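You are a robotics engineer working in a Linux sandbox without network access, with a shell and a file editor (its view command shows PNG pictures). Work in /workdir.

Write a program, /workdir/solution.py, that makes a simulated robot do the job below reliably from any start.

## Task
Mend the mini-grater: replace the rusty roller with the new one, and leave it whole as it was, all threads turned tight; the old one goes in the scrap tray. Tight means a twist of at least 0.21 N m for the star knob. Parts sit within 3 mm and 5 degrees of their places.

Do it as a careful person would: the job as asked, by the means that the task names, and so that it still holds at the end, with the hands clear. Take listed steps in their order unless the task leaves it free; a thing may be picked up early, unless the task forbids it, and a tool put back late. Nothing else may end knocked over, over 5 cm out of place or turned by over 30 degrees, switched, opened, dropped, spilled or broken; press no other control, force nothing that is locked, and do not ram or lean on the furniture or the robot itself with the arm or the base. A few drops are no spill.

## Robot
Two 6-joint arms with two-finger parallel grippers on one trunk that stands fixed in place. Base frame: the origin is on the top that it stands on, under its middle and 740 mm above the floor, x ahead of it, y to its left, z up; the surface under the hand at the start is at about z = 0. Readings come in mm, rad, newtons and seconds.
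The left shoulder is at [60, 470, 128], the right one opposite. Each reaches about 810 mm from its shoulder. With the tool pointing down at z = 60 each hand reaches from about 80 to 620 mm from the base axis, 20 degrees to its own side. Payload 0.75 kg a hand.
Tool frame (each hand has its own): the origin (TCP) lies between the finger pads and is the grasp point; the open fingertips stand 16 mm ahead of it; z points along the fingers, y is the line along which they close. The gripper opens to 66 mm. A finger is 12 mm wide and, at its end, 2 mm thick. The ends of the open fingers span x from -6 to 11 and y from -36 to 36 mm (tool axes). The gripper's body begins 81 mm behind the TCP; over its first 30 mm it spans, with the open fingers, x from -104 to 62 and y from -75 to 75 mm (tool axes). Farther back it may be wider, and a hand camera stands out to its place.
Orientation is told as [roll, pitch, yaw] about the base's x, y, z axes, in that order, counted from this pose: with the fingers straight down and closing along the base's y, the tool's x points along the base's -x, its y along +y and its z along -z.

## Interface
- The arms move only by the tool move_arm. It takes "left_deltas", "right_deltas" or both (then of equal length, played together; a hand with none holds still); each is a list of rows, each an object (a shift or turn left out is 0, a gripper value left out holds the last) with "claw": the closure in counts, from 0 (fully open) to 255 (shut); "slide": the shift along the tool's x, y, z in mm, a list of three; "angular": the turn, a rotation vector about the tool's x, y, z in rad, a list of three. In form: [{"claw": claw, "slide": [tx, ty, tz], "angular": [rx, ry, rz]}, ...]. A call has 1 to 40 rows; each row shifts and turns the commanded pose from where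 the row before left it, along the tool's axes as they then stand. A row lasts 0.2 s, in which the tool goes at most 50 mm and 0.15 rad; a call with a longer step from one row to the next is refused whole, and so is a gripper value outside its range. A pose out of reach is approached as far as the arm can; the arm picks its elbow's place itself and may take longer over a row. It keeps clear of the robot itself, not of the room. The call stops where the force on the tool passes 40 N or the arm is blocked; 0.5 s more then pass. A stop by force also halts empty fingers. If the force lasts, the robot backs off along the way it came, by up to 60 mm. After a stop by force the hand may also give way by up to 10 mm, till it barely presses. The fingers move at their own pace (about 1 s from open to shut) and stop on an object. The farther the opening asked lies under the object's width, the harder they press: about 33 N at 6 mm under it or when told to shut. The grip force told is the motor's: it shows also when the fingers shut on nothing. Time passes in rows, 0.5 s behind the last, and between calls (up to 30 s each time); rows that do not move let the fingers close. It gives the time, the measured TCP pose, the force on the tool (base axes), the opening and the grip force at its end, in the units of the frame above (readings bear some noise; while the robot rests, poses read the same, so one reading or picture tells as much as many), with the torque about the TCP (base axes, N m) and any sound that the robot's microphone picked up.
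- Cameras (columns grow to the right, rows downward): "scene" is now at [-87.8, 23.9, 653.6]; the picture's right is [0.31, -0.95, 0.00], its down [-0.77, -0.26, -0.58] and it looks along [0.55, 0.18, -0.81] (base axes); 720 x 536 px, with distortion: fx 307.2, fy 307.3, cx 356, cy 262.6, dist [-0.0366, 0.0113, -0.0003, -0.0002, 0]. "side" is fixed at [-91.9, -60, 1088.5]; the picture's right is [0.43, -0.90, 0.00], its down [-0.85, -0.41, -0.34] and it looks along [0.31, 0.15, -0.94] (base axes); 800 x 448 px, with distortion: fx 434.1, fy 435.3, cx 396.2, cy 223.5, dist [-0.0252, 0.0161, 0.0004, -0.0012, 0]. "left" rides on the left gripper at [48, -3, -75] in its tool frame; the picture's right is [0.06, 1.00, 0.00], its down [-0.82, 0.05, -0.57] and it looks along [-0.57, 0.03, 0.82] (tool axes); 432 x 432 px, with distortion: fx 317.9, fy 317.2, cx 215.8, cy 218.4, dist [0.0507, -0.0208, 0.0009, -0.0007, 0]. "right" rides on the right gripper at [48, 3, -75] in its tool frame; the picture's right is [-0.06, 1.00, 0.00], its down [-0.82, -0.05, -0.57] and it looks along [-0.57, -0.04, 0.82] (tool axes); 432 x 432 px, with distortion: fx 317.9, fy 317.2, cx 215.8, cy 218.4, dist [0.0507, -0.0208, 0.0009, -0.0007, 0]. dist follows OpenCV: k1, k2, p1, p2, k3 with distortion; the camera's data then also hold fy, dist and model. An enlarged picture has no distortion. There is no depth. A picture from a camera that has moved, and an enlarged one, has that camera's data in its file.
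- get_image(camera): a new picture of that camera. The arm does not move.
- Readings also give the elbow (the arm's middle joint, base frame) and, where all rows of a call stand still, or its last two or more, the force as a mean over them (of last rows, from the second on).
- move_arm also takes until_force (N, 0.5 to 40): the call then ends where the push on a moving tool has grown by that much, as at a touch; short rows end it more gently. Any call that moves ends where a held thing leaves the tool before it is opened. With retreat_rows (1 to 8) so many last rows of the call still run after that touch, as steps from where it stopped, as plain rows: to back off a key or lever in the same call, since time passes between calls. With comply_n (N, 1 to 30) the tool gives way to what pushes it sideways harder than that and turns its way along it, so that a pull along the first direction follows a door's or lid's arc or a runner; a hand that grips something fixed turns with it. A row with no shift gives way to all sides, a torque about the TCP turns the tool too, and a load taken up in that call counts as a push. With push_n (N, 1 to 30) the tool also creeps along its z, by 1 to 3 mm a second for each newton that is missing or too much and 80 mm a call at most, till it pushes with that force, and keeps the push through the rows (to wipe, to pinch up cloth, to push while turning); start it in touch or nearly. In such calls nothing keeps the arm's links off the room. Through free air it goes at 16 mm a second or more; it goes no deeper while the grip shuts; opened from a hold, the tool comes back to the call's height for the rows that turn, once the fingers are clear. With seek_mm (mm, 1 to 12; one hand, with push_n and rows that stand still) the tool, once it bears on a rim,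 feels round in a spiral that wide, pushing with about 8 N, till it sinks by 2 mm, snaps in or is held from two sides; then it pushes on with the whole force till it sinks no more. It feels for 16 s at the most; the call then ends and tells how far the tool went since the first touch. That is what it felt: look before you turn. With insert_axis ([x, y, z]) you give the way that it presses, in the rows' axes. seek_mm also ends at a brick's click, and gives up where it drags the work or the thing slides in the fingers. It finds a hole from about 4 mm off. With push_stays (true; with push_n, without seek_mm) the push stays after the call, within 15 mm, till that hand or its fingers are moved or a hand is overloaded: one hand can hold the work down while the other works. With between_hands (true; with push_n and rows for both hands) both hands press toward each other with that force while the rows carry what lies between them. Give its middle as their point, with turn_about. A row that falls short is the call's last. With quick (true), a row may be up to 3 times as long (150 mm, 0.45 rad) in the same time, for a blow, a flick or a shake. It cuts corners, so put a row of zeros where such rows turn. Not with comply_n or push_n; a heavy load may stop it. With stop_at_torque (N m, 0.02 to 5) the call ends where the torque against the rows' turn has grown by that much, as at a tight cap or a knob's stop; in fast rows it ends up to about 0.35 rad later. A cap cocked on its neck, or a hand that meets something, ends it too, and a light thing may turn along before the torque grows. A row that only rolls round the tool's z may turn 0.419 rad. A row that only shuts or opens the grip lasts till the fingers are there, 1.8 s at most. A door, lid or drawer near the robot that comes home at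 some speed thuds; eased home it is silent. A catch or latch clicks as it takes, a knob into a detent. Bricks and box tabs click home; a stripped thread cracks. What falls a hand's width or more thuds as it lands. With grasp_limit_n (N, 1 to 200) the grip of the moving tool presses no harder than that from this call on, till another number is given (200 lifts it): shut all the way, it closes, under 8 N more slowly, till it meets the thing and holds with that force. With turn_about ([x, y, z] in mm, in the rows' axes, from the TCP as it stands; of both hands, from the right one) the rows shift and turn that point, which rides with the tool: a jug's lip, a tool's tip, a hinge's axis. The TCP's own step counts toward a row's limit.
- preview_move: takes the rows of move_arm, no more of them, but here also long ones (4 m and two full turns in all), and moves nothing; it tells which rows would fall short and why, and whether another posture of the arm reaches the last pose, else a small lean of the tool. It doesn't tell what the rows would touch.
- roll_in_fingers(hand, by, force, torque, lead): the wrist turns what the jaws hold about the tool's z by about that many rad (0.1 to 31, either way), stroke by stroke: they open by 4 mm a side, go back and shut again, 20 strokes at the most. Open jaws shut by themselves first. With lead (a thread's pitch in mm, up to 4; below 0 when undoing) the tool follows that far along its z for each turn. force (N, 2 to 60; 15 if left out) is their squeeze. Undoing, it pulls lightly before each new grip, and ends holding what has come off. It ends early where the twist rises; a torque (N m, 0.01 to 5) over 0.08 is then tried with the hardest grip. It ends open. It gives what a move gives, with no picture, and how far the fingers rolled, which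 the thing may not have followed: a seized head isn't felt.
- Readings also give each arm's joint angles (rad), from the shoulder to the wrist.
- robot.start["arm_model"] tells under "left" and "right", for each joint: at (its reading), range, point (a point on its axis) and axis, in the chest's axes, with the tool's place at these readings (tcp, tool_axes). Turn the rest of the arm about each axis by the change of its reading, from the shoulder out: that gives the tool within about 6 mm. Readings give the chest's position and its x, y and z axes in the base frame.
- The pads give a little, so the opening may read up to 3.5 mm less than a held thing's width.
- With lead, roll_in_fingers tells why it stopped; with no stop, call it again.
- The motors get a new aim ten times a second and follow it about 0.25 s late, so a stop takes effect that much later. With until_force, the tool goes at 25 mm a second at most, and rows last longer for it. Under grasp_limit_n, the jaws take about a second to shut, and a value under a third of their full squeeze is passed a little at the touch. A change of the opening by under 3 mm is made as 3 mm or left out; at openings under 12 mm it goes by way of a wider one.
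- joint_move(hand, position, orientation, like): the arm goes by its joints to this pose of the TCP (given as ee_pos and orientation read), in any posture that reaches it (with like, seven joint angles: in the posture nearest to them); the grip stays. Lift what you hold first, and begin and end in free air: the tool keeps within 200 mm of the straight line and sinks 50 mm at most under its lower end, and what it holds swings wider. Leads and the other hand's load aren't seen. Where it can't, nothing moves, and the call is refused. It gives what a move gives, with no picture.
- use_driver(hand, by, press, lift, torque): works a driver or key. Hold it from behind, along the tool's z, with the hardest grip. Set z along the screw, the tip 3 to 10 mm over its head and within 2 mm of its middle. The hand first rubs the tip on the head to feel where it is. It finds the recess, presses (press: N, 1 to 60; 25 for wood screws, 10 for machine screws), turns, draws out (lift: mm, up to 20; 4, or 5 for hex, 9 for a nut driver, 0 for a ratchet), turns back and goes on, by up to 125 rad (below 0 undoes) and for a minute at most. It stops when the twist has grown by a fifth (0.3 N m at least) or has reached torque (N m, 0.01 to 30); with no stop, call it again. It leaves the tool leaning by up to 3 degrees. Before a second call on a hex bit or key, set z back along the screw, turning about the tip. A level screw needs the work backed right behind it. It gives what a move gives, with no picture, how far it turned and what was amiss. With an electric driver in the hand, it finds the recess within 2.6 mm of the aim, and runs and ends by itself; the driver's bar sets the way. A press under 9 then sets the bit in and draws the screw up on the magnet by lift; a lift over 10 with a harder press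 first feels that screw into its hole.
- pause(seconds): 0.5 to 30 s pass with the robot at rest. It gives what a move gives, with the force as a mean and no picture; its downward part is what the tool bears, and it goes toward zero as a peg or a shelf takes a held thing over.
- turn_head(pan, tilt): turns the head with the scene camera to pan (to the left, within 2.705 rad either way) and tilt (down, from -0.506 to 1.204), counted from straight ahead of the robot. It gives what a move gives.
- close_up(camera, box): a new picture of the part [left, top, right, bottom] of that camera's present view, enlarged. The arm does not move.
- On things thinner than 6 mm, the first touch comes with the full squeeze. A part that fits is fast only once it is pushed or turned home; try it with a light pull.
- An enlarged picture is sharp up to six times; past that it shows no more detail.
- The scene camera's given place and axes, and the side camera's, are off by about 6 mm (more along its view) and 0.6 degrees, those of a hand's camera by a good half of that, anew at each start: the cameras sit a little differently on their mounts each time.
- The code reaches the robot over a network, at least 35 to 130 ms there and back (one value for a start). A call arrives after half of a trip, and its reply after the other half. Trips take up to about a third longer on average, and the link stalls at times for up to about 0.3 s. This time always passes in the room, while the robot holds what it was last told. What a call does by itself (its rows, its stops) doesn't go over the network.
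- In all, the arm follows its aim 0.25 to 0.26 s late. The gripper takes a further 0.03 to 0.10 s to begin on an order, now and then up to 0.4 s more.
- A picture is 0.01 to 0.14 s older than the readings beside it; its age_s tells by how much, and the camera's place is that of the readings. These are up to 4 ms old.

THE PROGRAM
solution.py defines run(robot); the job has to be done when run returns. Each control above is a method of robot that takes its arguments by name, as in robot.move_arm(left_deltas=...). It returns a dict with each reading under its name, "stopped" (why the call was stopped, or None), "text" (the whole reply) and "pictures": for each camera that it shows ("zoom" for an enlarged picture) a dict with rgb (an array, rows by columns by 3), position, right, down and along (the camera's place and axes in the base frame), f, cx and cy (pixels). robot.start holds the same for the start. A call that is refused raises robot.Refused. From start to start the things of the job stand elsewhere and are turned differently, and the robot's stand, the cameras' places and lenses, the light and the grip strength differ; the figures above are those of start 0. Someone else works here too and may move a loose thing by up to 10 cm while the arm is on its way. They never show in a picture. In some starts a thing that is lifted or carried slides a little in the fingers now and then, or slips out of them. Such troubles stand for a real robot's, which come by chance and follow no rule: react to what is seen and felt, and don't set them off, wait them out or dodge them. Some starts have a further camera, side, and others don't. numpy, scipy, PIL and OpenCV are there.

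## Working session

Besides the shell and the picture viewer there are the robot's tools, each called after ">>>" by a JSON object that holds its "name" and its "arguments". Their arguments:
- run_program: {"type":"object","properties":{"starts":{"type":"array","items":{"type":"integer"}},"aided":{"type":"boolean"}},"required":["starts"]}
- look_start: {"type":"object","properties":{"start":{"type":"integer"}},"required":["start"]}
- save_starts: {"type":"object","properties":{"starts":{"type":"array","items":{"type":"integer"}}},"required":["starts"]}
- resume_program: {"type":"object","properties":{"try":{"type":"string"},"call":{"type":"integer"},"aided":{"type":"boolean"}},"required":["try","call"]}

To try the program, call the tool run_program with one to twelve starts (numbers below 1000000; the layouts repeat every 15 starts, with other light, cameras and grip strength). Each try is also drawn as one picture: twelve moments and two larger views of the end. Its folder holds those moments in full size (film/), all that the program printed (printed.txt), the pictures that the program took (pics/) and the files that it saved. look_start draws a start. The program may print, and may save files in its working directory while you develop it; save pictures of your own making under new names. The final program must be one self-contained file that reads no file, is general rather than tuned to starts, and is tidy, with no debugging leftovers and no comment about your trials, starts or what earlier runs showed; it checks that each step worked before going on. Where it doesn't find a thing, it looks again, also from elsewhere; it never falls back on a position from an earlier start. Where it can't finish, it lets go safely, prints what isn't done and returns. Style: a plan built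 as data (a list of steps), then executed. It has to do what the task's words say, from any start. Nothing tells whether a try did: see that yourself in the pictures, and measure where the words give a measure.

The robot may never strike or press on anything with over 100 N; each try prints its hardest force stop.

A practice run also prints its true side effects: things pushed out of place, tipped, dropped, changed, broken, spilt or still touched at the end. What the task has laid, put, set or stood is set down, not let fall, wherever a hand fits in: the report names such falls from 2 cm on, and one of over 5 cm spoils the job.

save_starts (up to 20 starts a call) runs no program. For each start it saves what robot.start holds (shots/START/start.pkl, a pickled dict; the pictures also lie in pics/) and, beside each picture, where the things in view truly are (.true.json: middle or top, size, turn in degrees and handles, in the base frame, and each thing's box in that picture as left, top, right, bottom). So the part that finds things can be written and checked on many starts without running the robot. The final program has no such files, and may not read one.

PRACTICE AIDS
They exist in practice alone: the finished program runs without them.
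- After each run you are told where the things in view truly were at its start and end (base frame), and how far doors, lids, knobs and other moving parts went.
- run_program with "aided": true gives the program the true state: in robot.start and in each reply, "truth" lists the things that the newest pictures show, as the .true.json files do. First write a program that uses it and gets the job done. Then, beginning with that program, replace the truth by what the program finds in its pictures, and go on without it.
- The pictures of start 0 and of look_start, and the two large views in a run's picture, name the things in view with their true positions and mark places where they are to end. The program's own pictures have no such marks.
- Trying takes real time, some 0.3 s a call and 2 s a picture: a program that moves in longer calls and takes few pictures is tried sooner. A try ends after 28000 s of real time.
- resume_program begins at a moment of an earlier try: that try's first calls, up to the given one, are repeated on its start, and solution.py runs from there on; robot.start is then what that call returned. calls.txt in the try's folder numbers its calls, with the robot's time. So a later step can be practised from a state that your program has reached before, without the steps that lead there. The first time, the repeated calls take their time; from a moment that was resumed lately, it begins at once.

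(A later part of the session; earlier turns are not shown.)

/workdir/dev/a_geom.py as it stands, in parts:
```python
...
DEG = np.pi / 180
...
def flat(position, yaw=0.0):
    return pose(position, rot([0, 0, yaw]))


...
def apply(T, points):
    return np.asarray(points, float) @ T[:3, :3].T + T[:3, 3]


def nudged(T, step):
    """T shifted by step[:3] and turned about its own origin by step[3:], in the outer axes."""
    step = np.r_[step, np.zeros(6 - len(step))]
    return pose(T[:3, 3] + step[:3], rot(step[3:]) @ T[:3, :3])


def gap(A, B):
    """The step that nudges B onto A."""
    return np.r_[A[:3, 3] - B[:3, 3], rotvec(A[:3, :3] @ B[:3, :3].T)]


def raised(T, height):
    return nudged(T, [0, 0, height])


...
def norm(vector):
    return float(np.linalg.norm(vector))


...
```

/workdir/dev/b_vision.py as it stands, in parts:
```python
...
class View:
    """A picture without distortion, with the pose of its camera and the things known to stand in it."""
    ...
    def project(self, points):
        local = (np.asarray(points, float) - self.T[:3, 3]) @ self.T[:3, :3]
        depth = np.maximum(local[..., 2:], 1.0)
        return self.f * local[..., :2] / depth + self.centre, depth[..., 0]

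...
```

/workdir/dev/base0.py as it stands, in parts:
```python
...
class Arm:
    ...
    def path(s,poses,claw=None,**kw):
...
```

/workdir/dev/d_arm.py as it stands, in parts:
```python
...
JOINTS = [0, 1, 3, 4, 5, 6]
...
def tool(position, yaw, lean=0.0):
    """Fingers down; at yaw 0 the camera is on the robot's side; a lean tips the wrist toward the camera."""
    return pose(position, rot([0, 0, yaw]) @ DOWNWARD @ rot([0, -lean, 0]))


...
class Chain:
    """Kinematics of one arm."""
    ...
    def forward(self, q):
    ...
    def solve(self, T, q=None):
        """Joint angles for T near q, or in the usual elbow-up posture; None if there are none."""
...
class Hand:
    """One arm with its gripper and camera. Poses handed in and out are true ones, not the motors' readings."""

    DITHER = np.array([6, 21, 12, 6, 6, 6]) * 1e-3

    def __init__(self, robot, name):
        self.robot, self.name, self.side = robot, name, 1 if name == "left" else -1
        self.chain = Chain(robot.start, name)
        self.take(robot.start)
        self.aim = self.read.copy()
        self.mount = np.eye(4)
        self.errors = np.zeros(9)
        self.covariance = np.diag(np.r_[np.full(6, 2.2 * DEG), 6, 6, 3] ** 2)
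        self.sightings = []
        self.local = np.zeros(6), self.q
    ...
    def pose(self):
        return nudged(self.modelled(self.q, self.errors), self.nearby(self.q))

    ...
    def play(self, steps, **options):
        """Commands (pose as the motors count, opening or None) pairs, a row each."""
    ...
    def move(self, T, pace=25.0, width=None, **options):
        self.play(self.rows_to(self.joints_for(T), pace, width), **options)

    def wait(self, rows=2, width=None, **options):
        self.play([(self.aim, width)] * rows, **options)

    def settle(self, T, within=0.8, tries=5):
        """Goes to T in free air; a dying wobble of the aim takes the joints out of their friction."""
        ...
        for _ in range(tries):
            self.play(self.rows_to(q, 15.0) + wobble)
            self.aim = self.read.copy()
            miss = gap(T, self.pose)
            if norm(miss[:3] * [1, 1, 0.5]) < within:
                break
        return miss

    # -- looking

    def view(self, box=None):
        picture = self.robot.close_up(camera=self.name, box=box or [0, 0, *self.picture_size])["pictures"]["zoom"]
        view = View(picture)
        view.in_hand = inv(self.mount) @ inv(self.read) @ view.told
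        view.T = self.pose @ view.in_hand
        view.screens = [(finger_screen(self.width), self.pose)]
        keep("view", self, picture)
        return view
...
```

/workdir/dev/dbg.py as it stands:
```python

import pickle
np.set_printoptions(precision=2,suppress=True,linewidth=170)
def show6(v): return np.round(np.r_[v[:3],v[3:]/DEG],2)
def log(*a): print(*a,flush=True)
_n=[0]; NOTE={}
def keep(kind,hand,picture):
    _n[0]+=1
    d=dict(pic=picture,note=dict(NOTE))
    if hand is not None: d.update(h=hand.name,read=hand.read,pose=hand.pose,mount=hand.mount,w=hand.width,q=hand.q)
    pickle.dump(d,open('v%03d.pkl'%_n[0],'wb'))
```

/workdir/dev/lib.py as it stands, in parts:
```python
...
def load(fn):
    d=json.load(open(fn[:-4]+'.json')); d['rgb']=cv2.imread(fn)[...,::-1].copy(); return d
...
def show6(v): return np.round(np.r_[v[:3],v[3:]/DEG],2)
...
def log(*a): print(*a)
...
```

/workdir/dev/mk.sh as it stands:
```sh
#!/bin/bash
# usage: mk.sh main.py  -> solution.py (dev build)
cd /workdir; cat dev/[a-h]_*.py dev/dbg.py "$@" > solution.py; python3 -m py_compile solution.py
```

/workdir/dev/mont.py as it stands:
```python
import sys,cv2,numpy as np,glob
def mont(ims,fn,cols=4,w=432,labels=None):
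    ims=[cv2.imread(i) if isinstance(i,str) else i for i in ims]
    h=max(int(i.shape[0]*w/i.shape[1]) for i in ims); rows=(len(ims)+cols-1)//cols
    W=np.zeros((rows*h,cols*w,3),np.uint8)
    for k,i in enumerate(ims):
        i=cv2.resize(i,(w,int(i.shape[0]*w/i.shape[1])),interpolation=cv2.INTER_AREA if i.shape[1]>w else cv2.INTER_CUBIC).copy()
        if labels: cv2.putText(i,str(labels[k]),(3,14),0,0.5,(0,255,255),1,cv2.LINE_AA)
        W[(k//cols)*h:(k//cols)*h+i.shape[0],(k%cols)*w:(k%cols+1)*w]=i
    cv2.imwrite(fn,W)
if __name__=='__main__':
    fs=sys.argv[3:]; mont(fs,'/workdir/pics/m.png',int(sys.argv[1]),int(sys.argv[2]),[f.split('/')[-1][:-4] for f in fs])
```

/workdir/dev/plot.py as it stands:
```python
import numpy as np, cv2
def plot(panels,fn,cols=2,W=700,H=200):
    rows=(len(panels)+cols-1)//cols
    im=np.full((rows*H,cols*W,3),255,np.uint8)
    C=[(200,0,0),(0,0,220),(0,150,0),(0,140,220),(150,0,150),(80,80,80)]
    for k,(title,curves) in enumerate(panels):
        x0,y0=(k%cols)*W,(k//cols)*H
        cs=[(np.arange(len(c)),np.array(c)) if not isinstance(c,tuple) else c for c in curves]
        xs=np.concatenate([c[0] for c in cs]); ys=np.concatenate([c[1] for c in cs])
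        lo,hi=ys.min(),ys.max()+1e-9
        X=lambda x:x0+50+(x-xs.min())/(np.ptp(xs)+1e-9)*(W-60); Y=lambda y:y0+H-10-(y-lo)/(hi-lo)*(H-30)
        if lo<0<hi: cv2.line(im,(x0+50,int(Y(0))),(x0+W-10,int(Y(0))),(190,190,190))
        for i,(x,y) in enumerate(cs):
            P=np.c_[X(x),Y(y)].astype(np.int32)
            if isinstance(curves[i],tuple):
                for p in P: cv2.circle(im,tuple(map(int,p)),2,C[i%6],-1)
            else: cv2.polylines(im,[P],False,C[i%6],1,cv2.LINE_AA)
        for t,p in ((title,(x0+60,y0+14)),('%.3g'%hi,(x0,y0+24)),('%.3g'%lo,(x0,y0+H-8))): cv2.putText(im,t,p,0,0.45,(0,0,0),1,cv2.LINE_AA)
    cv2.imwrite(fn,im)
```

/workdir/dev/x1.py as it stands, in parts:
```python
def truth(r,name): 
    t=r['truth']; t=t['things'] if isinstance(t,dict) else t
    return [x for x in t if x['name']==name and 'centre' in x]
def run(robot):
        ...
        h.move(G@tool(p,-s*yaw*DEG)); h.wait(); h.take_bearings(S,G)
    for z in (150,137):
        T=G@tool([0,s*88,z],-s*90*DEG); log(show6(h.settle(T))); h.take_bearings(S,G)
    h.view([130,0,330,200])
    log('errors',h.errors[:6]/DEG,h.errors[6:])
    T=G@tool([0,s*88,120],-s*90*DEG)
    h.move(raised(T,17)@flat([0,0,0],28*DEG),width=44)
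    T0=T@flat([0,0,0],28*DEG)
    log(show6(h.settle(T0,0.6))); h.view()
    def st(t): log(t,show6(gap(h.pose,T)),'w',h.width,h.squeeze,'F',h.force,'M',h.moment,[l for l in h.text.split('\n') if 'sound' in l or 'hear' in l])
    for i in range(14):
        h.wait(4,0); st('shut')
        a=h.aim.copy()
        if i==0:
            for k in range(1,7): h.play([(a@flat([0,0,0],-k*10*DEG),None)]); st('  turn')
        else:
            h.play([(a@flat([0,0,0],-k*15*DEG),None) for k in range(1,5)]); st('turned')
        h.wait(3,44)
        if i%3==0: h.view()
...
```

View /workdir/pics/m.png

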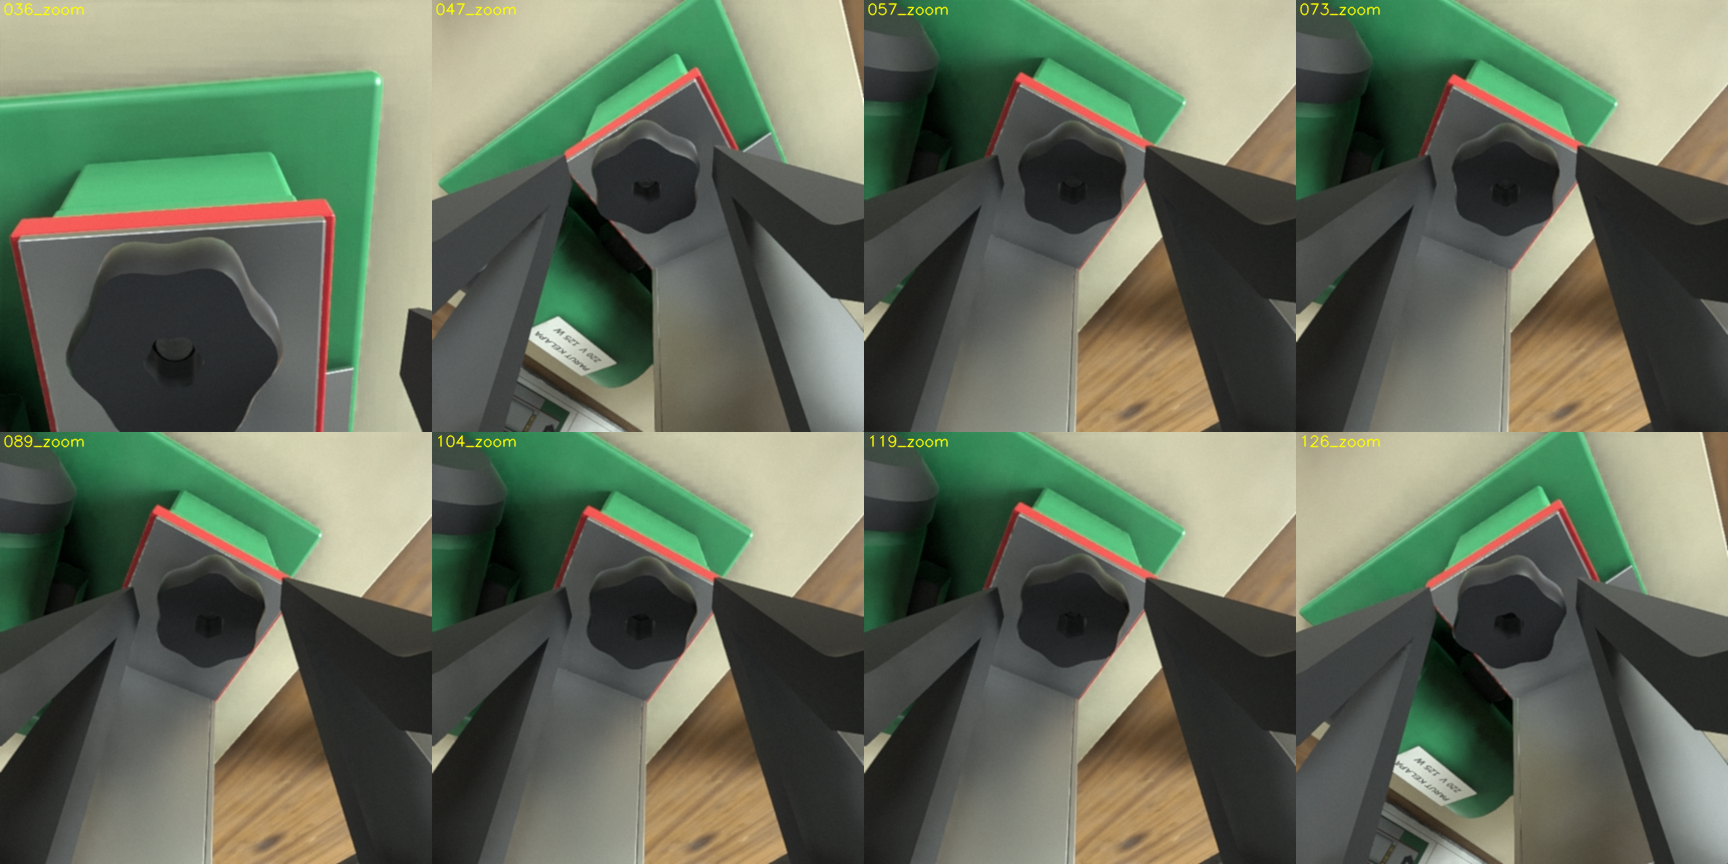

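```bash
cd /workdir; cat > dev/t5.py <<'E'
exec(open('/workdir/dev/lib.py').read())
from plot import plot
ch=Chain(pickle.load(open('shots/6/start.pkl','rb')),'right')
L=np.load('runs/004_start6/log.npy')
tau=np.array([ch.forward(l[6:12])[1].T@np.r_[l[12:15]/1000,l[15:18]] for l in L])
P=[]
for j in range(6):
    d=(L[:,j]-L[:,6+j])*1e3
    P.append((f'j{j} tau vs cmd-q',[(d[k*70:k*70+70],tau[k*70:k*70+70,j]) for k in range(3)]))
    print(j,[np.polyfit(d[k*70:k*70+70],tau[k*70:k*70+70,j],1)*[1000,1] for k in range(3)])
for j in range(6):
    P.append((f'j{j} tau vs dq',[(np.diff(L[k*70:k*70+70,6+j])*1e3,tau[k*70+1:k*70+70,j]) for k in range(3)]))
plot(P,'pics/p.png',cols=6,W=300,H=280)
E
python3 dev/t5.py
python3 - <<'E'
s=open('/workdir/dev/x1.py').read()
s=s[:s.index("    for i in range(14):")]+'''    for i in range(100):
        h.wait(1,0)
        a=h.aim.copy()
        h.play([(a@flat([0,0,0],-k*20*DEG),None) for k in range(1,4)]); z0=h.pose[2,3]; m=h.moment[2]
        if i>=12 and i%2==0:
            b=h.aim.copy(); h.play([(raised(b,7),None),(raised(b,14),None)]); rise=h.pose[2,3]-z0
            log(i,'rise %.1f'%rise,h.force,h.width,'m',m,'z %.1f'%z0, 'knob',[k['centre'] for k in truth(robot.get_image(camera='right'),'star knob')] if i%6==0 else '')
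            if rise>5: break
            h.play([(raised(b,-3),None),(b,None)])
        a=raised(a,1.25/6)
        h.play([(h.aim,44)]+[(a@flat([0,0,0],-k*20*DEG),None) for k in (2,1,0)])
    h.view(); h.move(raised(h.pose,15)); h.view(); h.view([130,80,330,280])
    c=robot.start['pictures']['scene']; v=View(c); u=v.project(apply(G,[0,-88,110]))[0]
    robot.close_up(camera='scene',box=[int(u[0]-60),int(u[1]-45),int(u[0]+60),int(u[1]+45)])
'''
s=s.replace("log(show6(h.settle(T0,0.6))); h.view()","log(show6(h.settle(T0,0.9))); h.view()")
open('/workdir/dev/x1.py','w').write(s)
E
dev/mk.sh dev/x1.py
```

```text
0 [array([-68.83,  -0.15]), array([-89.6 ,  -0.07]), array([-54.53,   0.23])]
1 [array([-37.75,   0.14]), array([-98.09,  -0.15]), array([-99.79,   0.14])]
2 [array([-189.85,    0.65]), array([-317.5 ,   -0.12]), array([-326.93,   -0.56])]
3 [array([-27.06,   0.26]), array([-18.39,   0.12]), array([-41.28,  -0.1 ])]
4 [array([-42.57,   0.21]), array([-174.16,   -0.38]), array([-185.57,    0.02])]
5 [array([-3.65, -0.01]), array([-6.23,  0.  ]), array([-6.8 ,  0.05])]
```

>>> {"name": "run_program", "arguments": {"starts": [0], "aided": true}}

```text
start 0: the program ran to its end; ended at 288 s after 181 calls; force stops 0; side effects: parut knob1 is still touched; picture: runs/009_start0/film.png
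truly, at the start (base frame, mm): new roller middle [204.0, -208.0, 33.0], turned -163.0 degrees; red bearing clamp middle [265.0, 20.0, 86.0], turned -90.0 degrees; steel hopper middle [265.0, 20.0, 128.0], turned -90.0 degrees; star knob middle [265.0, 108.0, 104.0], turned -90.0 degrees; star knob middle [265.0, -68.0, 104.0], turned -90.0 degrees; rusty roller middle [266.0, 20.0, 74.0], turned -90.0 degrees; scrap tray top [245.0, 290.0, 16.0], turned -90.0 degrees; green grater frame middle [307.0, 20.0, 60.0], turned -90.0 degrees; roller rest middle [265.0, -230.0, 29.0], turned -90.0 degrees; beige work board middle [335.0, 20.0, 6.0], turned -90.0 degrees; scrap tray middle [245.0, 290.0, 25.0], turned -90.0 degrees
truly, at the end (base frame, mm): new roller middle [204.0, -208.0, 33.0], turned -163.0 degrees; red bearing clamp middle [265.0, 19.0, 86.0], turned -90.0 degrees; steel hopper middle [265.0, 19.0, 128.0], turned -90.0 degrees; star knob middle [265.0, 107.0, 104.0], turned -90.0 degrees; star knob middle [264.0, -72.0, 127.0], turned -46.0 degrees; rusty roller middle [265.0, 19.0, 74.0], turned -90.0 degrees; scrap tray top [245.0, 290.0, 16.0], turned -90.0 degrees; green grater frame middle [307.0, 19.0, 60.0], turned -90.0 degrees; beige work board middle [335.0, 20.0, 6.0], turned -90.0 degrees; roller rest middle [266.0, -230.0, 29.0], turned -90.0 degrees; scrap tray middle [245.0, 290.0, 25.0], turned -90.0 degrees; grater leaflet middle [635.0, 260.0, 133.0], turned -90.0 degrees
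/workdir/runs/009_start0 True
right mount [ 1.51 -2.58 -1.28  0.08 -0.22 -0.02] [0.96, 0.98, 1.0]
   bearings right [243.5 -82.3 242.7] 0.85 561 [-2.35 13.88  0.84  0.75 -3.02 -0.63]
   bearings right [ 264.93 -108.42  192.01] 0.71 420 [-1.3   1.23 -1.41 -0.48  0.48 -0.01]
   bearings right [264.32 -83.94 192.55] 0.84 469 [-0.23 -2.35  2.75  0.63 -0.68  0.08]
[ 0.25  0.37  0.45  0.15 -0.1  -0.13]
   bearings right [264.75 -68.37 149.55] 0.92 392 [-0.62 -1.3  -0.36  0.58 -0.24  0.13]
[ 1.74  1.81  3.22  0.36 -0.31 -0.17]
   bearings right [263.26 -69.81 133.78] 0.85 367 [ 0.13  0.09 -0.62  0.05 -0.01  0.04]
errors [ 1.55 -0.05  0.16 -2.47 -2.2   1.82] [-3.21  5.47  1.22]
[-0.12 -0.19 -0.54  0.01  0.01  0.18]
12 rise 0.2 [ -7.1 -10.3 -23.2] 31.0 m -0.06 z 122.8 knob [[265.0, 108.0, 104.0], [265.0, -68.0, 107.0]]
14 rise 0.8 [ -5.3  -9.7 -24.8] 31.0 m -0.04 z 121.5 knob 
16 rise 1.8 [ -5.7  -9.6 -25.8] 31.2 m -0.06 z 120.8 knob 
18 rise 0.2 [ -5.8  -8.2 -27.9] 31.0 m 0.01 z 122.3 knob [[265.0, 108.0, 104.0], [265.0, -68.0, 108.0]]
20 rise 0.6 [ -5.1 -11.2 -28.9] 31.1 m 0.0 z 122.8 knob 
22 rise 0.3 [ -5.6  -8.1 -25.3] 31.1 m -0.09 z 123.5 knob 
24 rise 0.6 [ -4.6  -8.7 -28.8] 31.1 m -0.04 z 122.9 knob [[265.0, 108.0, 104.0], [265.0, -68.0, 109.0]]
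26 rise 0.5 [ -6.6  -8.4 -23.8] 31.1 m -0.04 z 124.2 knob 
28 rise 0.2 [ -6.8  -9.4 -23.4] 31.0 m -0.09 z 124.5 knob 
30 rise 0.3 [ -5.8  -8.7 -24. ] 31.1 m -0.06 z 124.6 knob [[265.0, 108.0, 104.0], [265.0, -68.0, 110.0]]
32 rise 1.6 [ -4.9  -7.4 -21.9] 31.2 m -0.06 z 123.9 knob 
34 rise 0.9 [ -6.9  -9.7 -21.1] 31.2 m -0.04 z 124.1 knob 
36 rise 6.3 [-1.3 -1.7 -9.2] 31.0 m -0.08 z 124.1 knob [[265.0, 107.0, 104.0], [264.0, -70.0, 118.0]]
```

View /workdir/pics/p.png

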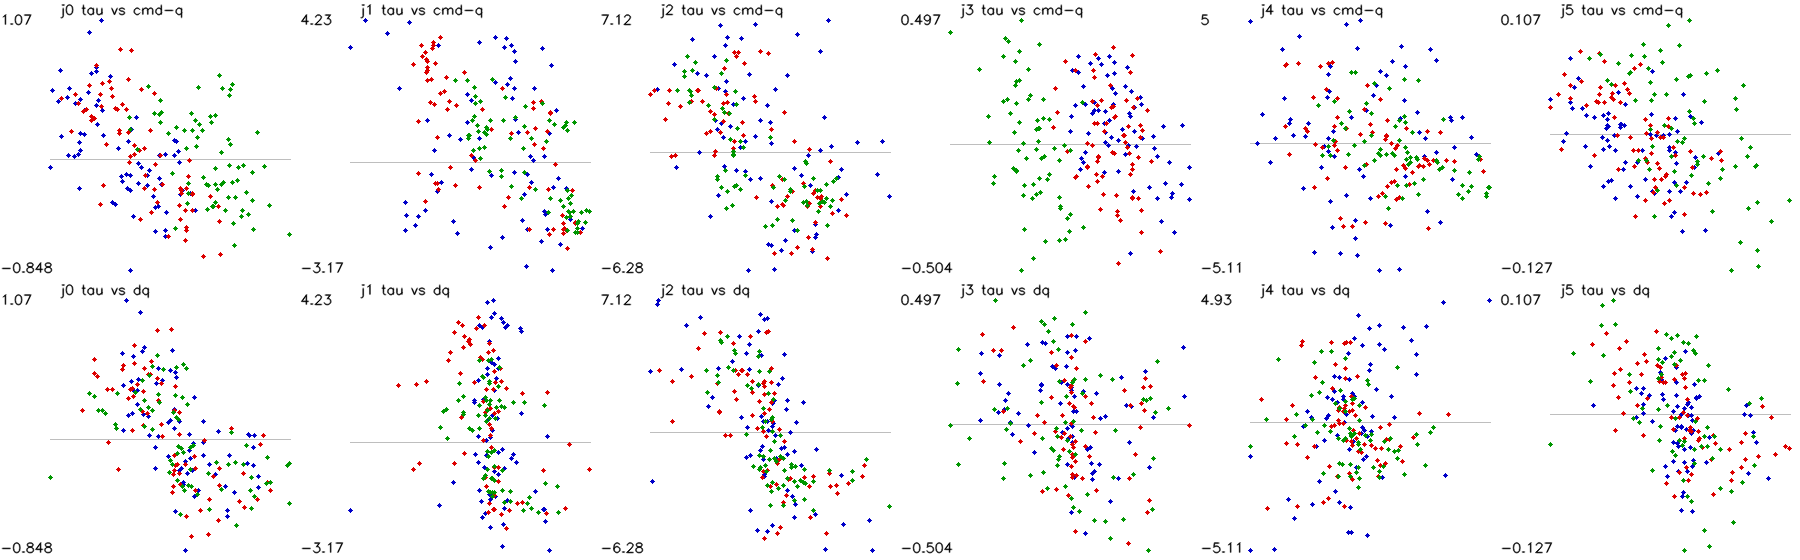

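```bash
cd /workdir; python3 dev/mont.py 4 450 $(ls runs/009_start0/pics/*zoom.png | tail -4)
```

```text
(no output)
```

View /workdir/pics/m.png

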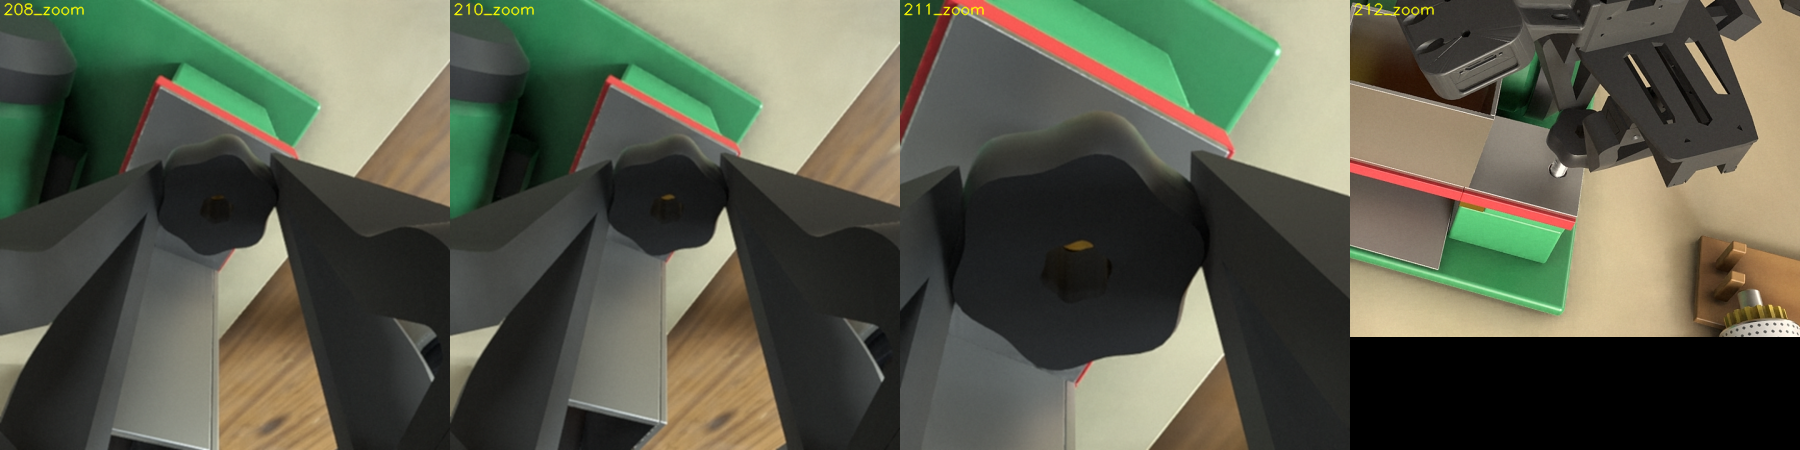

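```bash
cd /workdir; cat > dev/x2.py <<'E'
def run(robot):
    H={n:Hand(robot,n) for n in ('left','right')}
    for h in H.values(): h.move(tool([300,h.side*330,280],-h.side*30*DEG))
    h=H['right']; T=tool([300,-150,150],90*DEG); h.move(T); h.settle(T,9); qb=h.chain.solve(h.aim,h.q); out=[]
    for j,st in enumerate([1,3,1.5,1,1,1.5]):
        for k in list(range(0,15))+list(range(15,-15,-1))+list(range(-15,1)):
            d=np.zeros(6); d[j]=k*st*1e-3
            h.play([(h.chain.forward(qb+d)[0],None)]*2); out.append(np.r_[d,h.q-qb])
    np.save('log.npy',np.array(out))
E
dev/mk.sh dev/x2.py
```

```text
(no output)
```

>>> {"name": "run_program", "arguments": {"starts": [1], "aided": true}}

```text
start 1: the program ran to its end; ended at 362 s after 370 calls; force stops 0; side effects: none; picture: runs/010_start1/film.png
truly, at the start (base frame, mm): new roller middle [180.0, -172.0, 33.0], turned 163.0 degrees; red bearing clamp middle [265.0, 120.0, 86.0], turned -90.0 degrees; steel hopper middle [265.0, 120.0, 128.0], turned -90.0 degrees; star knob middle [265.0, 208.0, 104.0], turned -90.0 degrees; star knob middle [265.0, 32.0, 104.0], turned -90.0 degrees; rusty roller middle [266.0, 120.0, 74.0], turned -90.0 degrees; scrap tray top [245.0, 390.0, 16.0], turned -90.0 degrees; scrap tray middle [245.0, 390.0, 25.0], turned -90.0 degrees; grater leaflet middle [629.0, 409.0, 133.0], turned -88.0 degrees; green grater frame middle [307.0, 120.0, 60.0], turned -90.0 degrees; beige work board middle [335.0, 120.0, 6.0], turned -90.0 degrees
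truly, at the end (base frame, mm): new roller middle [180.0, -172.0, 33.0], turned 163.0 degrees; red bearing clamp middle [265.0, 120.0, 86.0], turned -90.0 degrees; steel hopper middle [265.0, 120.0, 128.0], turned -90.0 degrees; star knob middle [265.0, 208.0, 104.0], turned -90.0 degrees; star knob middle [265.0, 32.0, 104.0], turned -90.0 degrees; rusty roller middle [266.0, 120.0, 74.0], turned -90.0 degrees; scrap tray top [245.0, 390.0, 16.0], turned -90.0 degrees; roller rest middle [265.0, -130.0, 29.0], turned -90.0 degrees; scrap tray middle [245.0, 390.0, 25.0], turned -90.0 degrees; green grater frame middle [307.0, 120.0, 60.0], turned -90.0 degrees; beige work board middle [335.0, 120.0, 6.0], turned -90.0 degrees; grater leaflet middle [629.0, 409.0, 133.0], turned -88.0 degrees
```

```bash
cd /workdir; python3 -c "
import sys; sys.path.insert(0,'dev')
from plot import *
L=np.load('runs/010_start1/log.npy')*1e3
plot([(f'j{j}',[L[:,j],L[:,6+j]]) for j in range(6)],'pics/p.png',cols=1,W=1700,H=170)
"
```

```text
(no output)
```

View /workdir/pics/p.png

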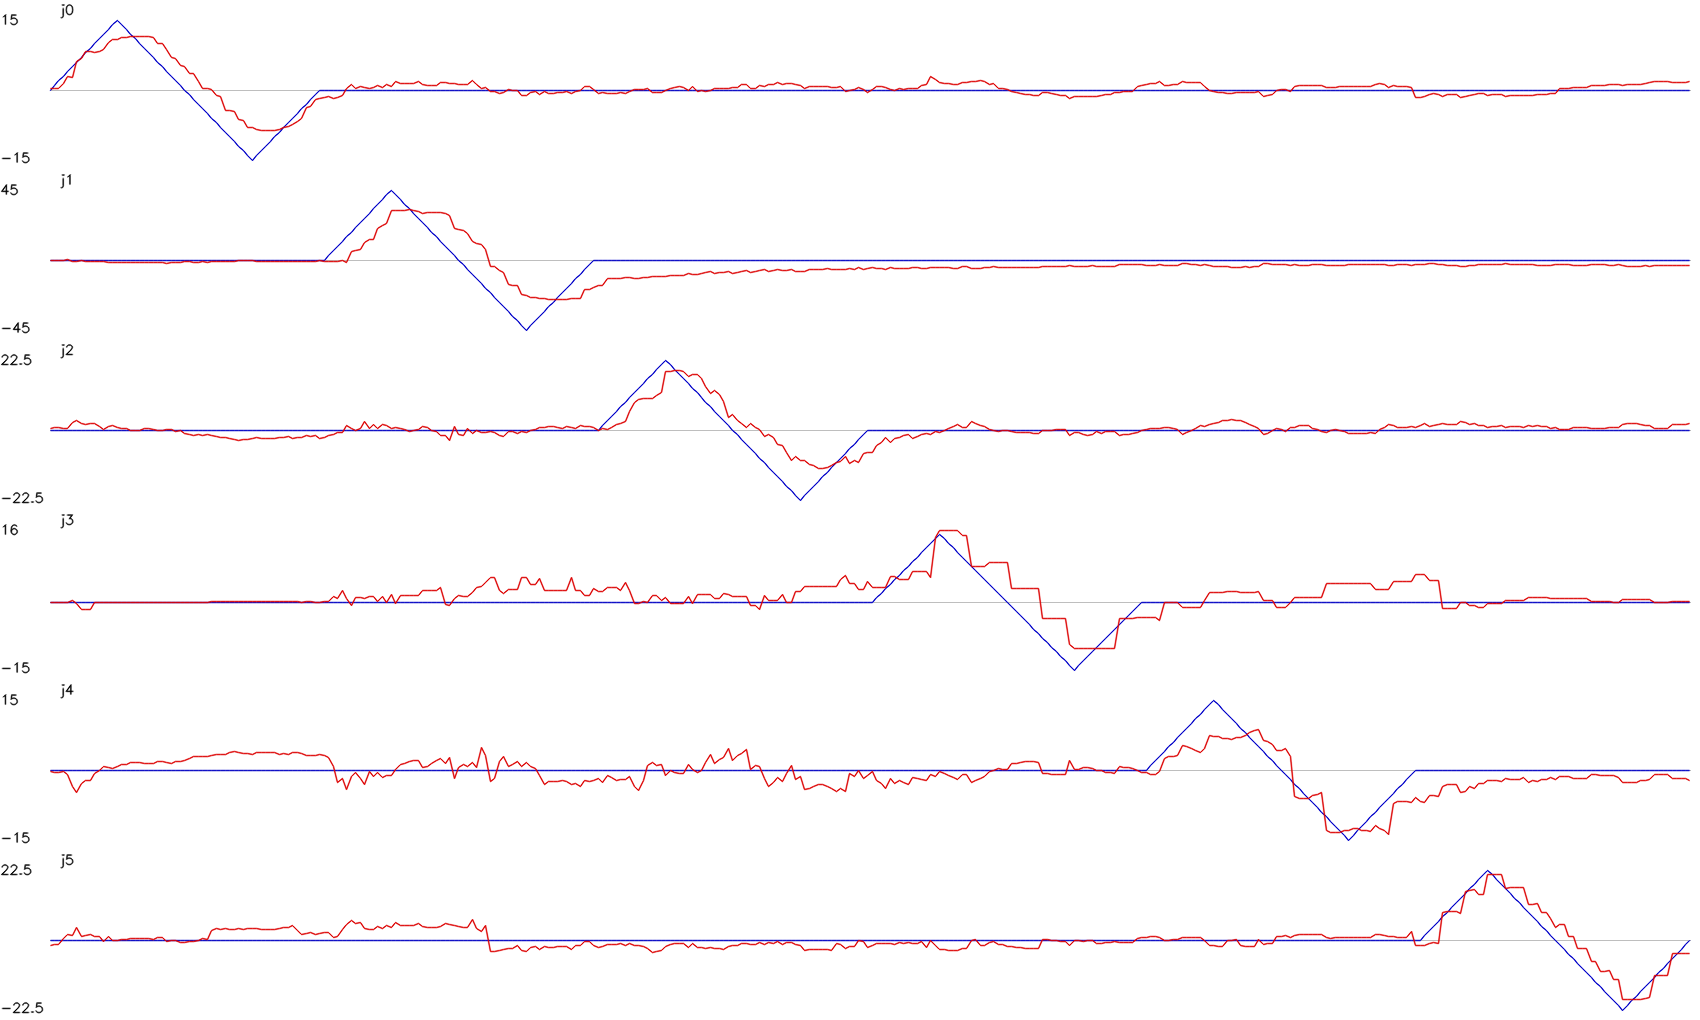

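```bash
cd /workdir; cat > dev/x2.py <<'E'
def run(robot):
    H={n:Hand(robot,n) for n in ('left','right')}
    for h in H.values(): h.move(tool([300,h.side*330,280],-h.side*30*DEG))
    h=H['right']; T=tool([300,-150,150],90*DEG); h.move(T); h.settle(T,9); qb=h.chain.solve(h.aim,h.q); out=[]
    for j,st in ((2,1.5),(3,1),(4,1)):
        for k in list(range(0,15))+list(range(15,-15,-1))+list(range(-15,1)):
            d=np.zeros(6); d[j]=k*st*1e-3
            h.play([(h.chain.forward(qb+d)[0],None)]*2)
            raw=np.array(eval([l for l in h.text.split('\n') if l.startswith('right_joint')][0].split(':')[1]))[JOINTS]
            out.append(np.r_[d,h.q-qb,raw-qb,gap(h.read,h.chain.forward(raw)[0])*[1e-3,1e-3,1e-3,1,1,1]])
    np.save('log.npy',np.array(out))
E
dev/mk.sh dev/x2.py
```

```text
(no output)
```

>>> {"name": "run_program", "arguments": {"starts": [1], "aided": true}}

```text
start 1: the program ran to its end; ended at 188 s after 187 calls; force stops 0; side effects: none; picture: runs/011_start1/film.png
truly, at the start (base frame, mm): new roller middle [180.0, -172.0, 33.0], turned 163.0 degrees; red bearing clamp middle [265.0, 120.0, 86.0], turned -90.0 degrees; steel hopper middle [265.0, 120.0, 128.0], turned -90.0 degrees; star knob middle [265.0, 208.0, 104.0], turned -90.0 degrees; star knob middle [265.0, 32.0, 104.0], turned -90.0 degrees; rusty roller middle [266.0, 120.0, 74.0], turned -90.0 degrees; scrap tray top [245.0, 390.0, 16.0], turned -90.0 degrees; scrap tray middle [245.0, 390.0, 25.0], turned -90.0 degrees; grater leaflet middle [629.0, 409.0, 133.0], turned -88.0 degrees; green grater frame middle [307.0, 120.0, 60.0], turned -90.0 degrees; beige work board middle [335.0, 120.0, 6.0], turned -90.0 degrees
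truly, at the end (base frame, mm): new roller middle [180.0, -172.0, 33.0], turned 163.0 degrees; red bearing clamp middle [265.0, 120.0, 86.0], turned -90.0 degrees; steel hopper middle [265.0, 120.0, 128.0], turned -90.0 degrees; star knob middle [265.0, 208.0, 104.0], turned -90.0 degrees; star knob middle [265.0, 32.0, 104.0], turned -90.0 degrees; rusty roller middle [266.0, 120.0, 74.0], turned -90.0 degrees; scrap tray top [245.0, 390.0, 16.0], turned -90.0 degrees; roller rest middle [265.0, -130.0, 29.0], turned -90.0 degrees; scrap tray middle [245.0, 390.0, 25.0], turned -90.0 degrees; green grater frame middle [307.0, 120.0, 60.0], turned -90.0 degrees; beige work board middle [335.0, 120.0, 6.0], turned -90.0 degrees; grater leaflet middle [629.0, 409.0, 133.0], turned -88.0 degrees
```

```bash
cd /workdir; python3 -c "
import sys; sys.path.insert(0,'dev')
from plot import *
L=np.load('runs/011_start1/log.npy')*1e3
plot([(f'j{j} cmd blue, from pose red, raw green',[L[:,j],L[:,6+j],L[:,12+j]]) for j in range(6)]+[('pos - fk(raw)',list(L[:,18:21].T)),('rot - fk(raw)',list(L[:,21:24].T))],'pics/p.png',cols=2,W=850,H=200)
"
```

```text
(no output)
```

View /workdir/pics/p.png

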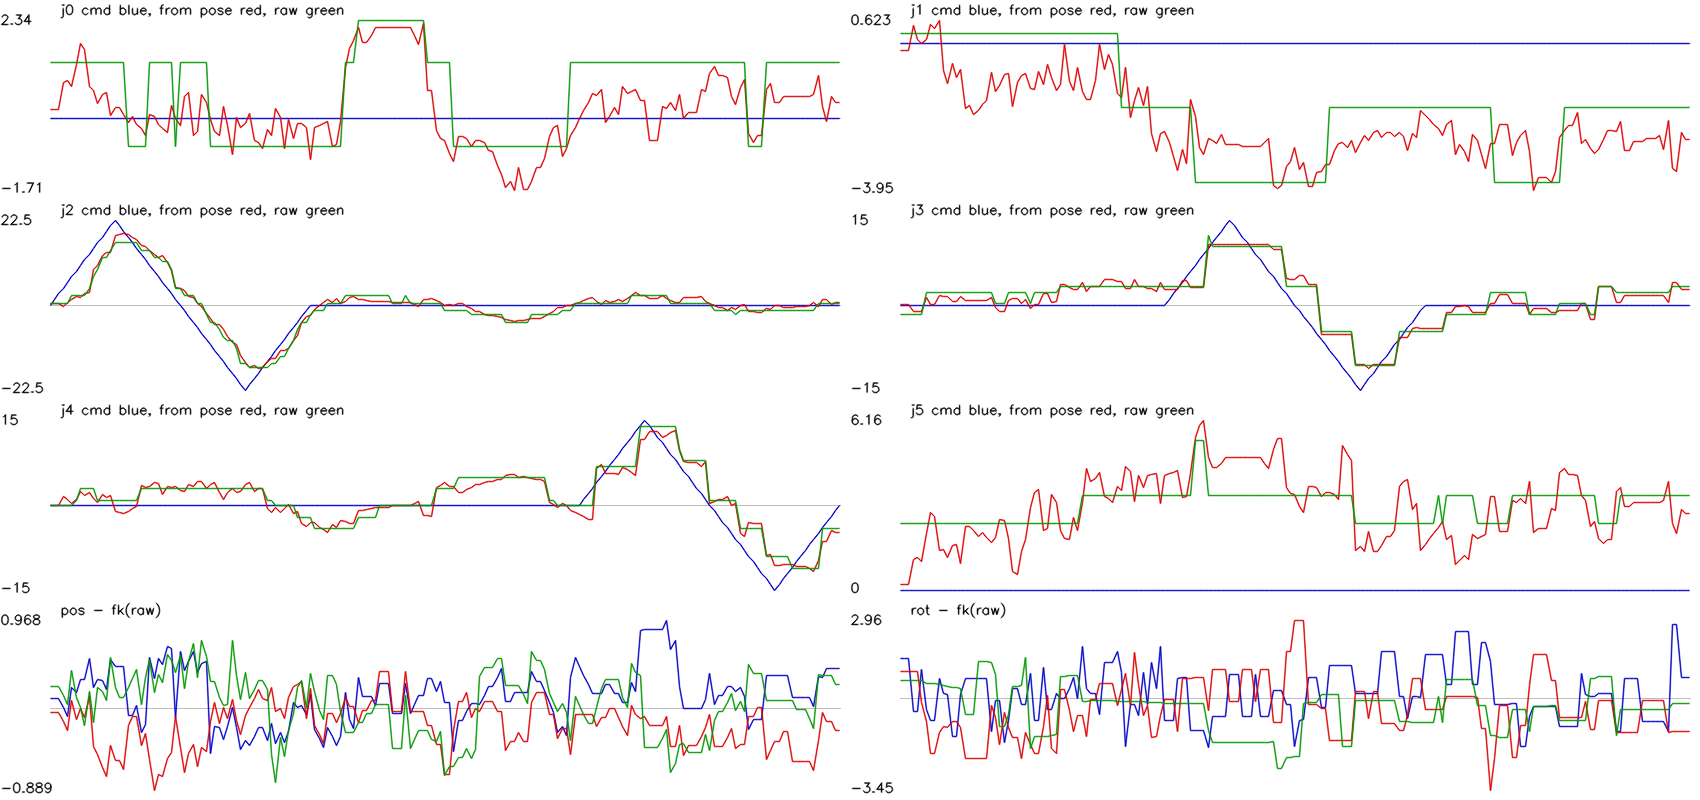

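```bash
cd /workdir; python3 - <<'E'
s=open('dev/d_arm.py').read()
s=s.replace("    # -- looking\n",'''    def step_toward(self, T, hold_height=False):
        """One small correction: each joint's aim is put just beyond its friction, on the side where it has to go."""
        miss = gap(T, self.pose)
        jacobian = self.chain.forward(self.q)[1]
        wanted = np.linalg.solve(jacobian, miss)
        if hold_height:
            rows, columns = [0, 1, 3, 4, 5], [0, 2, 3, 4, 5]
            wanted = np.zeros(6)
            wanted[columns] = np.linalg.solve(jacobian[np.ix_(rows, columns)], miss[rows])
        aimed = self.chain.solve(self.aim, self.q)
        lead = np.zeros(6) if aimed is None else aimed - self.q
        way = np.sign(wanted)
        pushed = way * np.maximum(np.abs(wanted) + 0.75 * self.FRICTION, way * lead + 0.6 * np.abs(wanted))
        lead = np.where(np.abs(wanted) > self.CLOSE, pushed, 0.8 * lead + wanted)
        self.play([(self.chain.forward(self.q + lead)[0], None)] * 2)

    def glide(self, T, within=0.5, height=1.2, tries=10):
        """Closes the last few millimetres to T; tells what is left."""
        for _ in range(tries):
            miss = gap(T, self.pose)
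            if norm(miss[:2]) < within and abs(miss[2]) < height and norm(miss[3:5]) < 0.6 * DEG and abs(miss[5]) < 0.3 * DEG:
                break
            self.step_toward(T, abs(miss[2]) < height)
        return gap(T, self.pose)

    # -- looking
''')
s=s.replace("    DITHER = np.array([6, 21, 12, 6, 6, 6]) * 1e-3\n","    DITHER = np.array([6, 21, 12, 6, 6, 6]) * 1e-3\n    FRICTION = np.array([4, 14, 6, 2, 2, 2]) * 1e-3\n    CLOSE = np.array([0.6, 1.5, 0.8, 1.5, 1.5, 2]) * 1e-3\n")
open('dev/d_arm.py','w').write(s)
E
cat > dev/x2.py <<'E'
def run(robot):
    H={n:Hand(robot,n) for n in ('left','right')}; rng=np.random.default_rng(1)
    for h in H.values(): h.move(tool([300,h.side*330,280],-h.side*30*DEG))
    h=H['right']; cnt=[0]; o=h.play
    def play(*a,**k): cnt[0]+=1; o(*a,**k)
    h.play=play
    for P in ([265,20,215],[380,-250,90]):
        T=tool(P,90*DEG); h.move(raised(T,40))
        for i in range(6):
            T1=nudged(T,np.r_[rng.uniform(-2,2,3),0,0,rng.uniform(-.01,.01)])
            if i%2==0: h.move(nudged(T1,rng.uniform(0,30,3))); h.move(T1)
            cnt[0]=0; m=h.glide(T1); log(i,cnt[0],show6(m))
        for i in range(2):
            h.move(T); h.glide(T); out=[]
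            for k in range(14):
                h.step_toward(pose([*T[:2,3],h.pose[2,3]-2.5],T[:3,:3])); out.append(np.r_[show6(gap(h.pose,T)),h.force[2]])
            log(np.round(np.array(out).T,1))
E
dev/mk.sh dev/x2.py
```

```text
(no output)
```

>>> {"name": "run_program", "arguments": {"starts": [1], "aided": true}}

```text
start 1: the program crashed; ended at 4 s after 2 calls; force stops 0; side effects: none; picture: runs/012_start1/film.png
truly, at the start (base frame, mm): new roller middle [180.0, -172.0, 33.0], turned 163.0 degrees; red bearing clamp middle [265.0, 120.0, 86.0], turned -90.0 degrees; steel hopper middle [265.0, 120.0, 128.0], turned -90.0 degrees; star knob middle [265.0, 208.0, 104.0], turned -90.0 degrees; star knob middle [265.0, 32.0, 104.0], turned -90.0 degrees; rusty roller middle [266.0, 120.0, 74.0], turned -90.0 degrees; scrap tray top [245.0, 390.0, 16.0], turned -90.0 degrees; scrap tray middle [245.0, 390.0, 25.0], turned -90.0 degrees; grater leaflet middle [629.0, 409.0, 133.0], turned -88.0 degrees; green grater frame middle [307.0, 120.0, 60.0], turned -90.0 degrees; beige work board middle [335.0, 120.0, 6.0], turned -90.0 degrees
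truly, at the end (base frame, mm): new roller middle [180.0, -172.0, 33.0], turned 163.0 degrees; red bearing clamp middle [265.0, 120.0, 86.0], turned -90.0 degrees; steel hopper middle [265.0, 120.0, 128.0], turned -90.0 degrees; star knob middle [265.0, 208.0, 104.0], turned -90.0 degrees; star knob middle [265.0, 32.0, 104.0], turned -90.0 degrees; rusty roller middle [266.0, 120.0, 74.0], turned -90.0 degrees; scrap tray top [245.0, 390.0, 16.0], turned -90.0 degrees; scrap tray middle [245.0, 390.0, 25.0], turned -90.0 degrees; green grater frame middle [307.0, 120.0, 60.0], turned -90.0 degrees; roller rest middle [265.0, -130.0, 29.0], turned -90.0 degrees; beige work board middle [335.0, 120.0, 6.0], turned -90.0 degrees; grater leaflet middle [629.0, 409.0, 133.0], turned -88.0 degrees
Traceback (most recent call last):
  File "solution.py", line 691, in run
    T=tool(P,90*DEG); h.move(raised(T,40))
                      ~~~~~~^^^^^^^^^^^^^^
  File "solution.py", line 577, in move
    self.play(self.rows_to(self.joints_for(T), pace, width), **options)
                           ~~~~~~~~~~~~~~~^^^
  File "solution.py", line 526, in joints_for
    raise Trouble(f"the {self.name} arm does not reach {np.round(T[:3, 3])}")
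<run_path>.Trouble: the right arm does not reach [265.  20. 255.]
```

```bash
cd /workdir; sed -i 's/\[265,20,215\]/[265,-10,160]/' dev/x2.py; dev/mk.sh dev/x2.py
```

```text
(no output)
```

>>> {"name": "run_program", "arguments": {"starts": [1], "aided": true}}

```text
start 1: the program crashed; ended at 24 s after 20 calls; force stops 0; side effects: none; picture: runs/013_start1/film.png
truly, at the start (base frame, mm): new roller middle [180.0, -172.0, 33.0], turned 163.0 degrees; red bearing clamp middle [265.0, 120.0, 86.0], turned -90.0 degrees; steel hopper middle [265.0, 120.0, 128.0], turned -90.0 degrees; star knob middle [265.0, 208.0, 104.0], turned -90.0 degrees; star knob middle [265.0, 32.0, 104.0], turned -90.0 degrees; rusty roller middle [266.0, 120.0, 74.0], turned -90.0 degrees; scrap tray top [245.0, 390.0, 16.0], turned -90.0 degrees; scrap tray middle [245.0, 390.0, 25.0], turned -90.0 degrees; grater leaflet middle [629.0, 409.0, 133.0], turned -88.0 degrees; green grater frame middle [307.0, 120.0, 60.0], turned -90.0 degrees; beige work board middle [335.0, 120.0, 6.0], turned -90.0 degrees
truly, at the end (base frame, mm): new roller middle [180.0, -172.0, 33.0], turned 163.0 degrees; red bearing clamp middle [265.0, 120.0, 86.0], turned -90.0 degrees; steel hopper middle [265.0, 120.0, 128.0], turned -90.0 degrees; star knob middle [265.0, 208.0, 104.0], turned -90.0 degrees; star knob middle [265.0, 32.0, 104.0], turned -90.0 degrees; rusty roller middle [266.0, 120.0, 74.0], turned -90.0 degrees; scrap tray top [245.0, 390.0, 16.0], turned -90.0 degrees; green grater frame middle [307.0, 120.0, 60.0], turned -90.0 degrees; roller rest middle [265.0, -130.0, 29.0], turned -90.0 degrees; beige work board middle [335.0, 120.0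, 6.0], turned -90.0 degrees; scrap tray middle [245.0, 390.0, 25.0], turned -90.0 degrees; grater leaflet middle [629.0, 409.0, 133.0], turned -88.0 degrees
0 10 [-0.05  0.6   6.18  0.92 -0.28  0.22]
Traceback (most recent call last):
  File "solution.py", line 695, in run
    cnt[0]=0; m=h.glide(T1); log(i,cnt[0],show6(m))
                ~~~~~~~^^^^
  File "solution.py", line 616, in glide
    self.step_toward(T, abs(miss[2]) < height)
    ~~~~~~~~~~~~~~~~^^^^^^^^^^^^^^^^^^^^^^^^^^
  File "solution.py", line 608, in step_toward
    self.play([(self.chain.forward(self.q + lead)[0], None)] * 2)
    ~~~~~~~~~^^^^^^^^^^^^^^^^^^^^^^^^^^^^^^^^^^^^^^^^^^^^^^^^^^^^
  File "solution.py", line 688, in play
    def play(*a,**k): cnt[0]+=1; o(*a,**k)
                                 ~^^^^^^^^
  File "solution.py", line 559, in play
    self.take(self.robot.move_arm(**{f"{self.name}_deltas": rows}, **options))
              ~~~~~~~~~~~~~~~~~~~^^^^^^^^^^^^^^^^^^^^^^^^^^^^^^^^^^^^^^^^^^^^
Refused: row 1 steps farther than a row can; nothing moved
```

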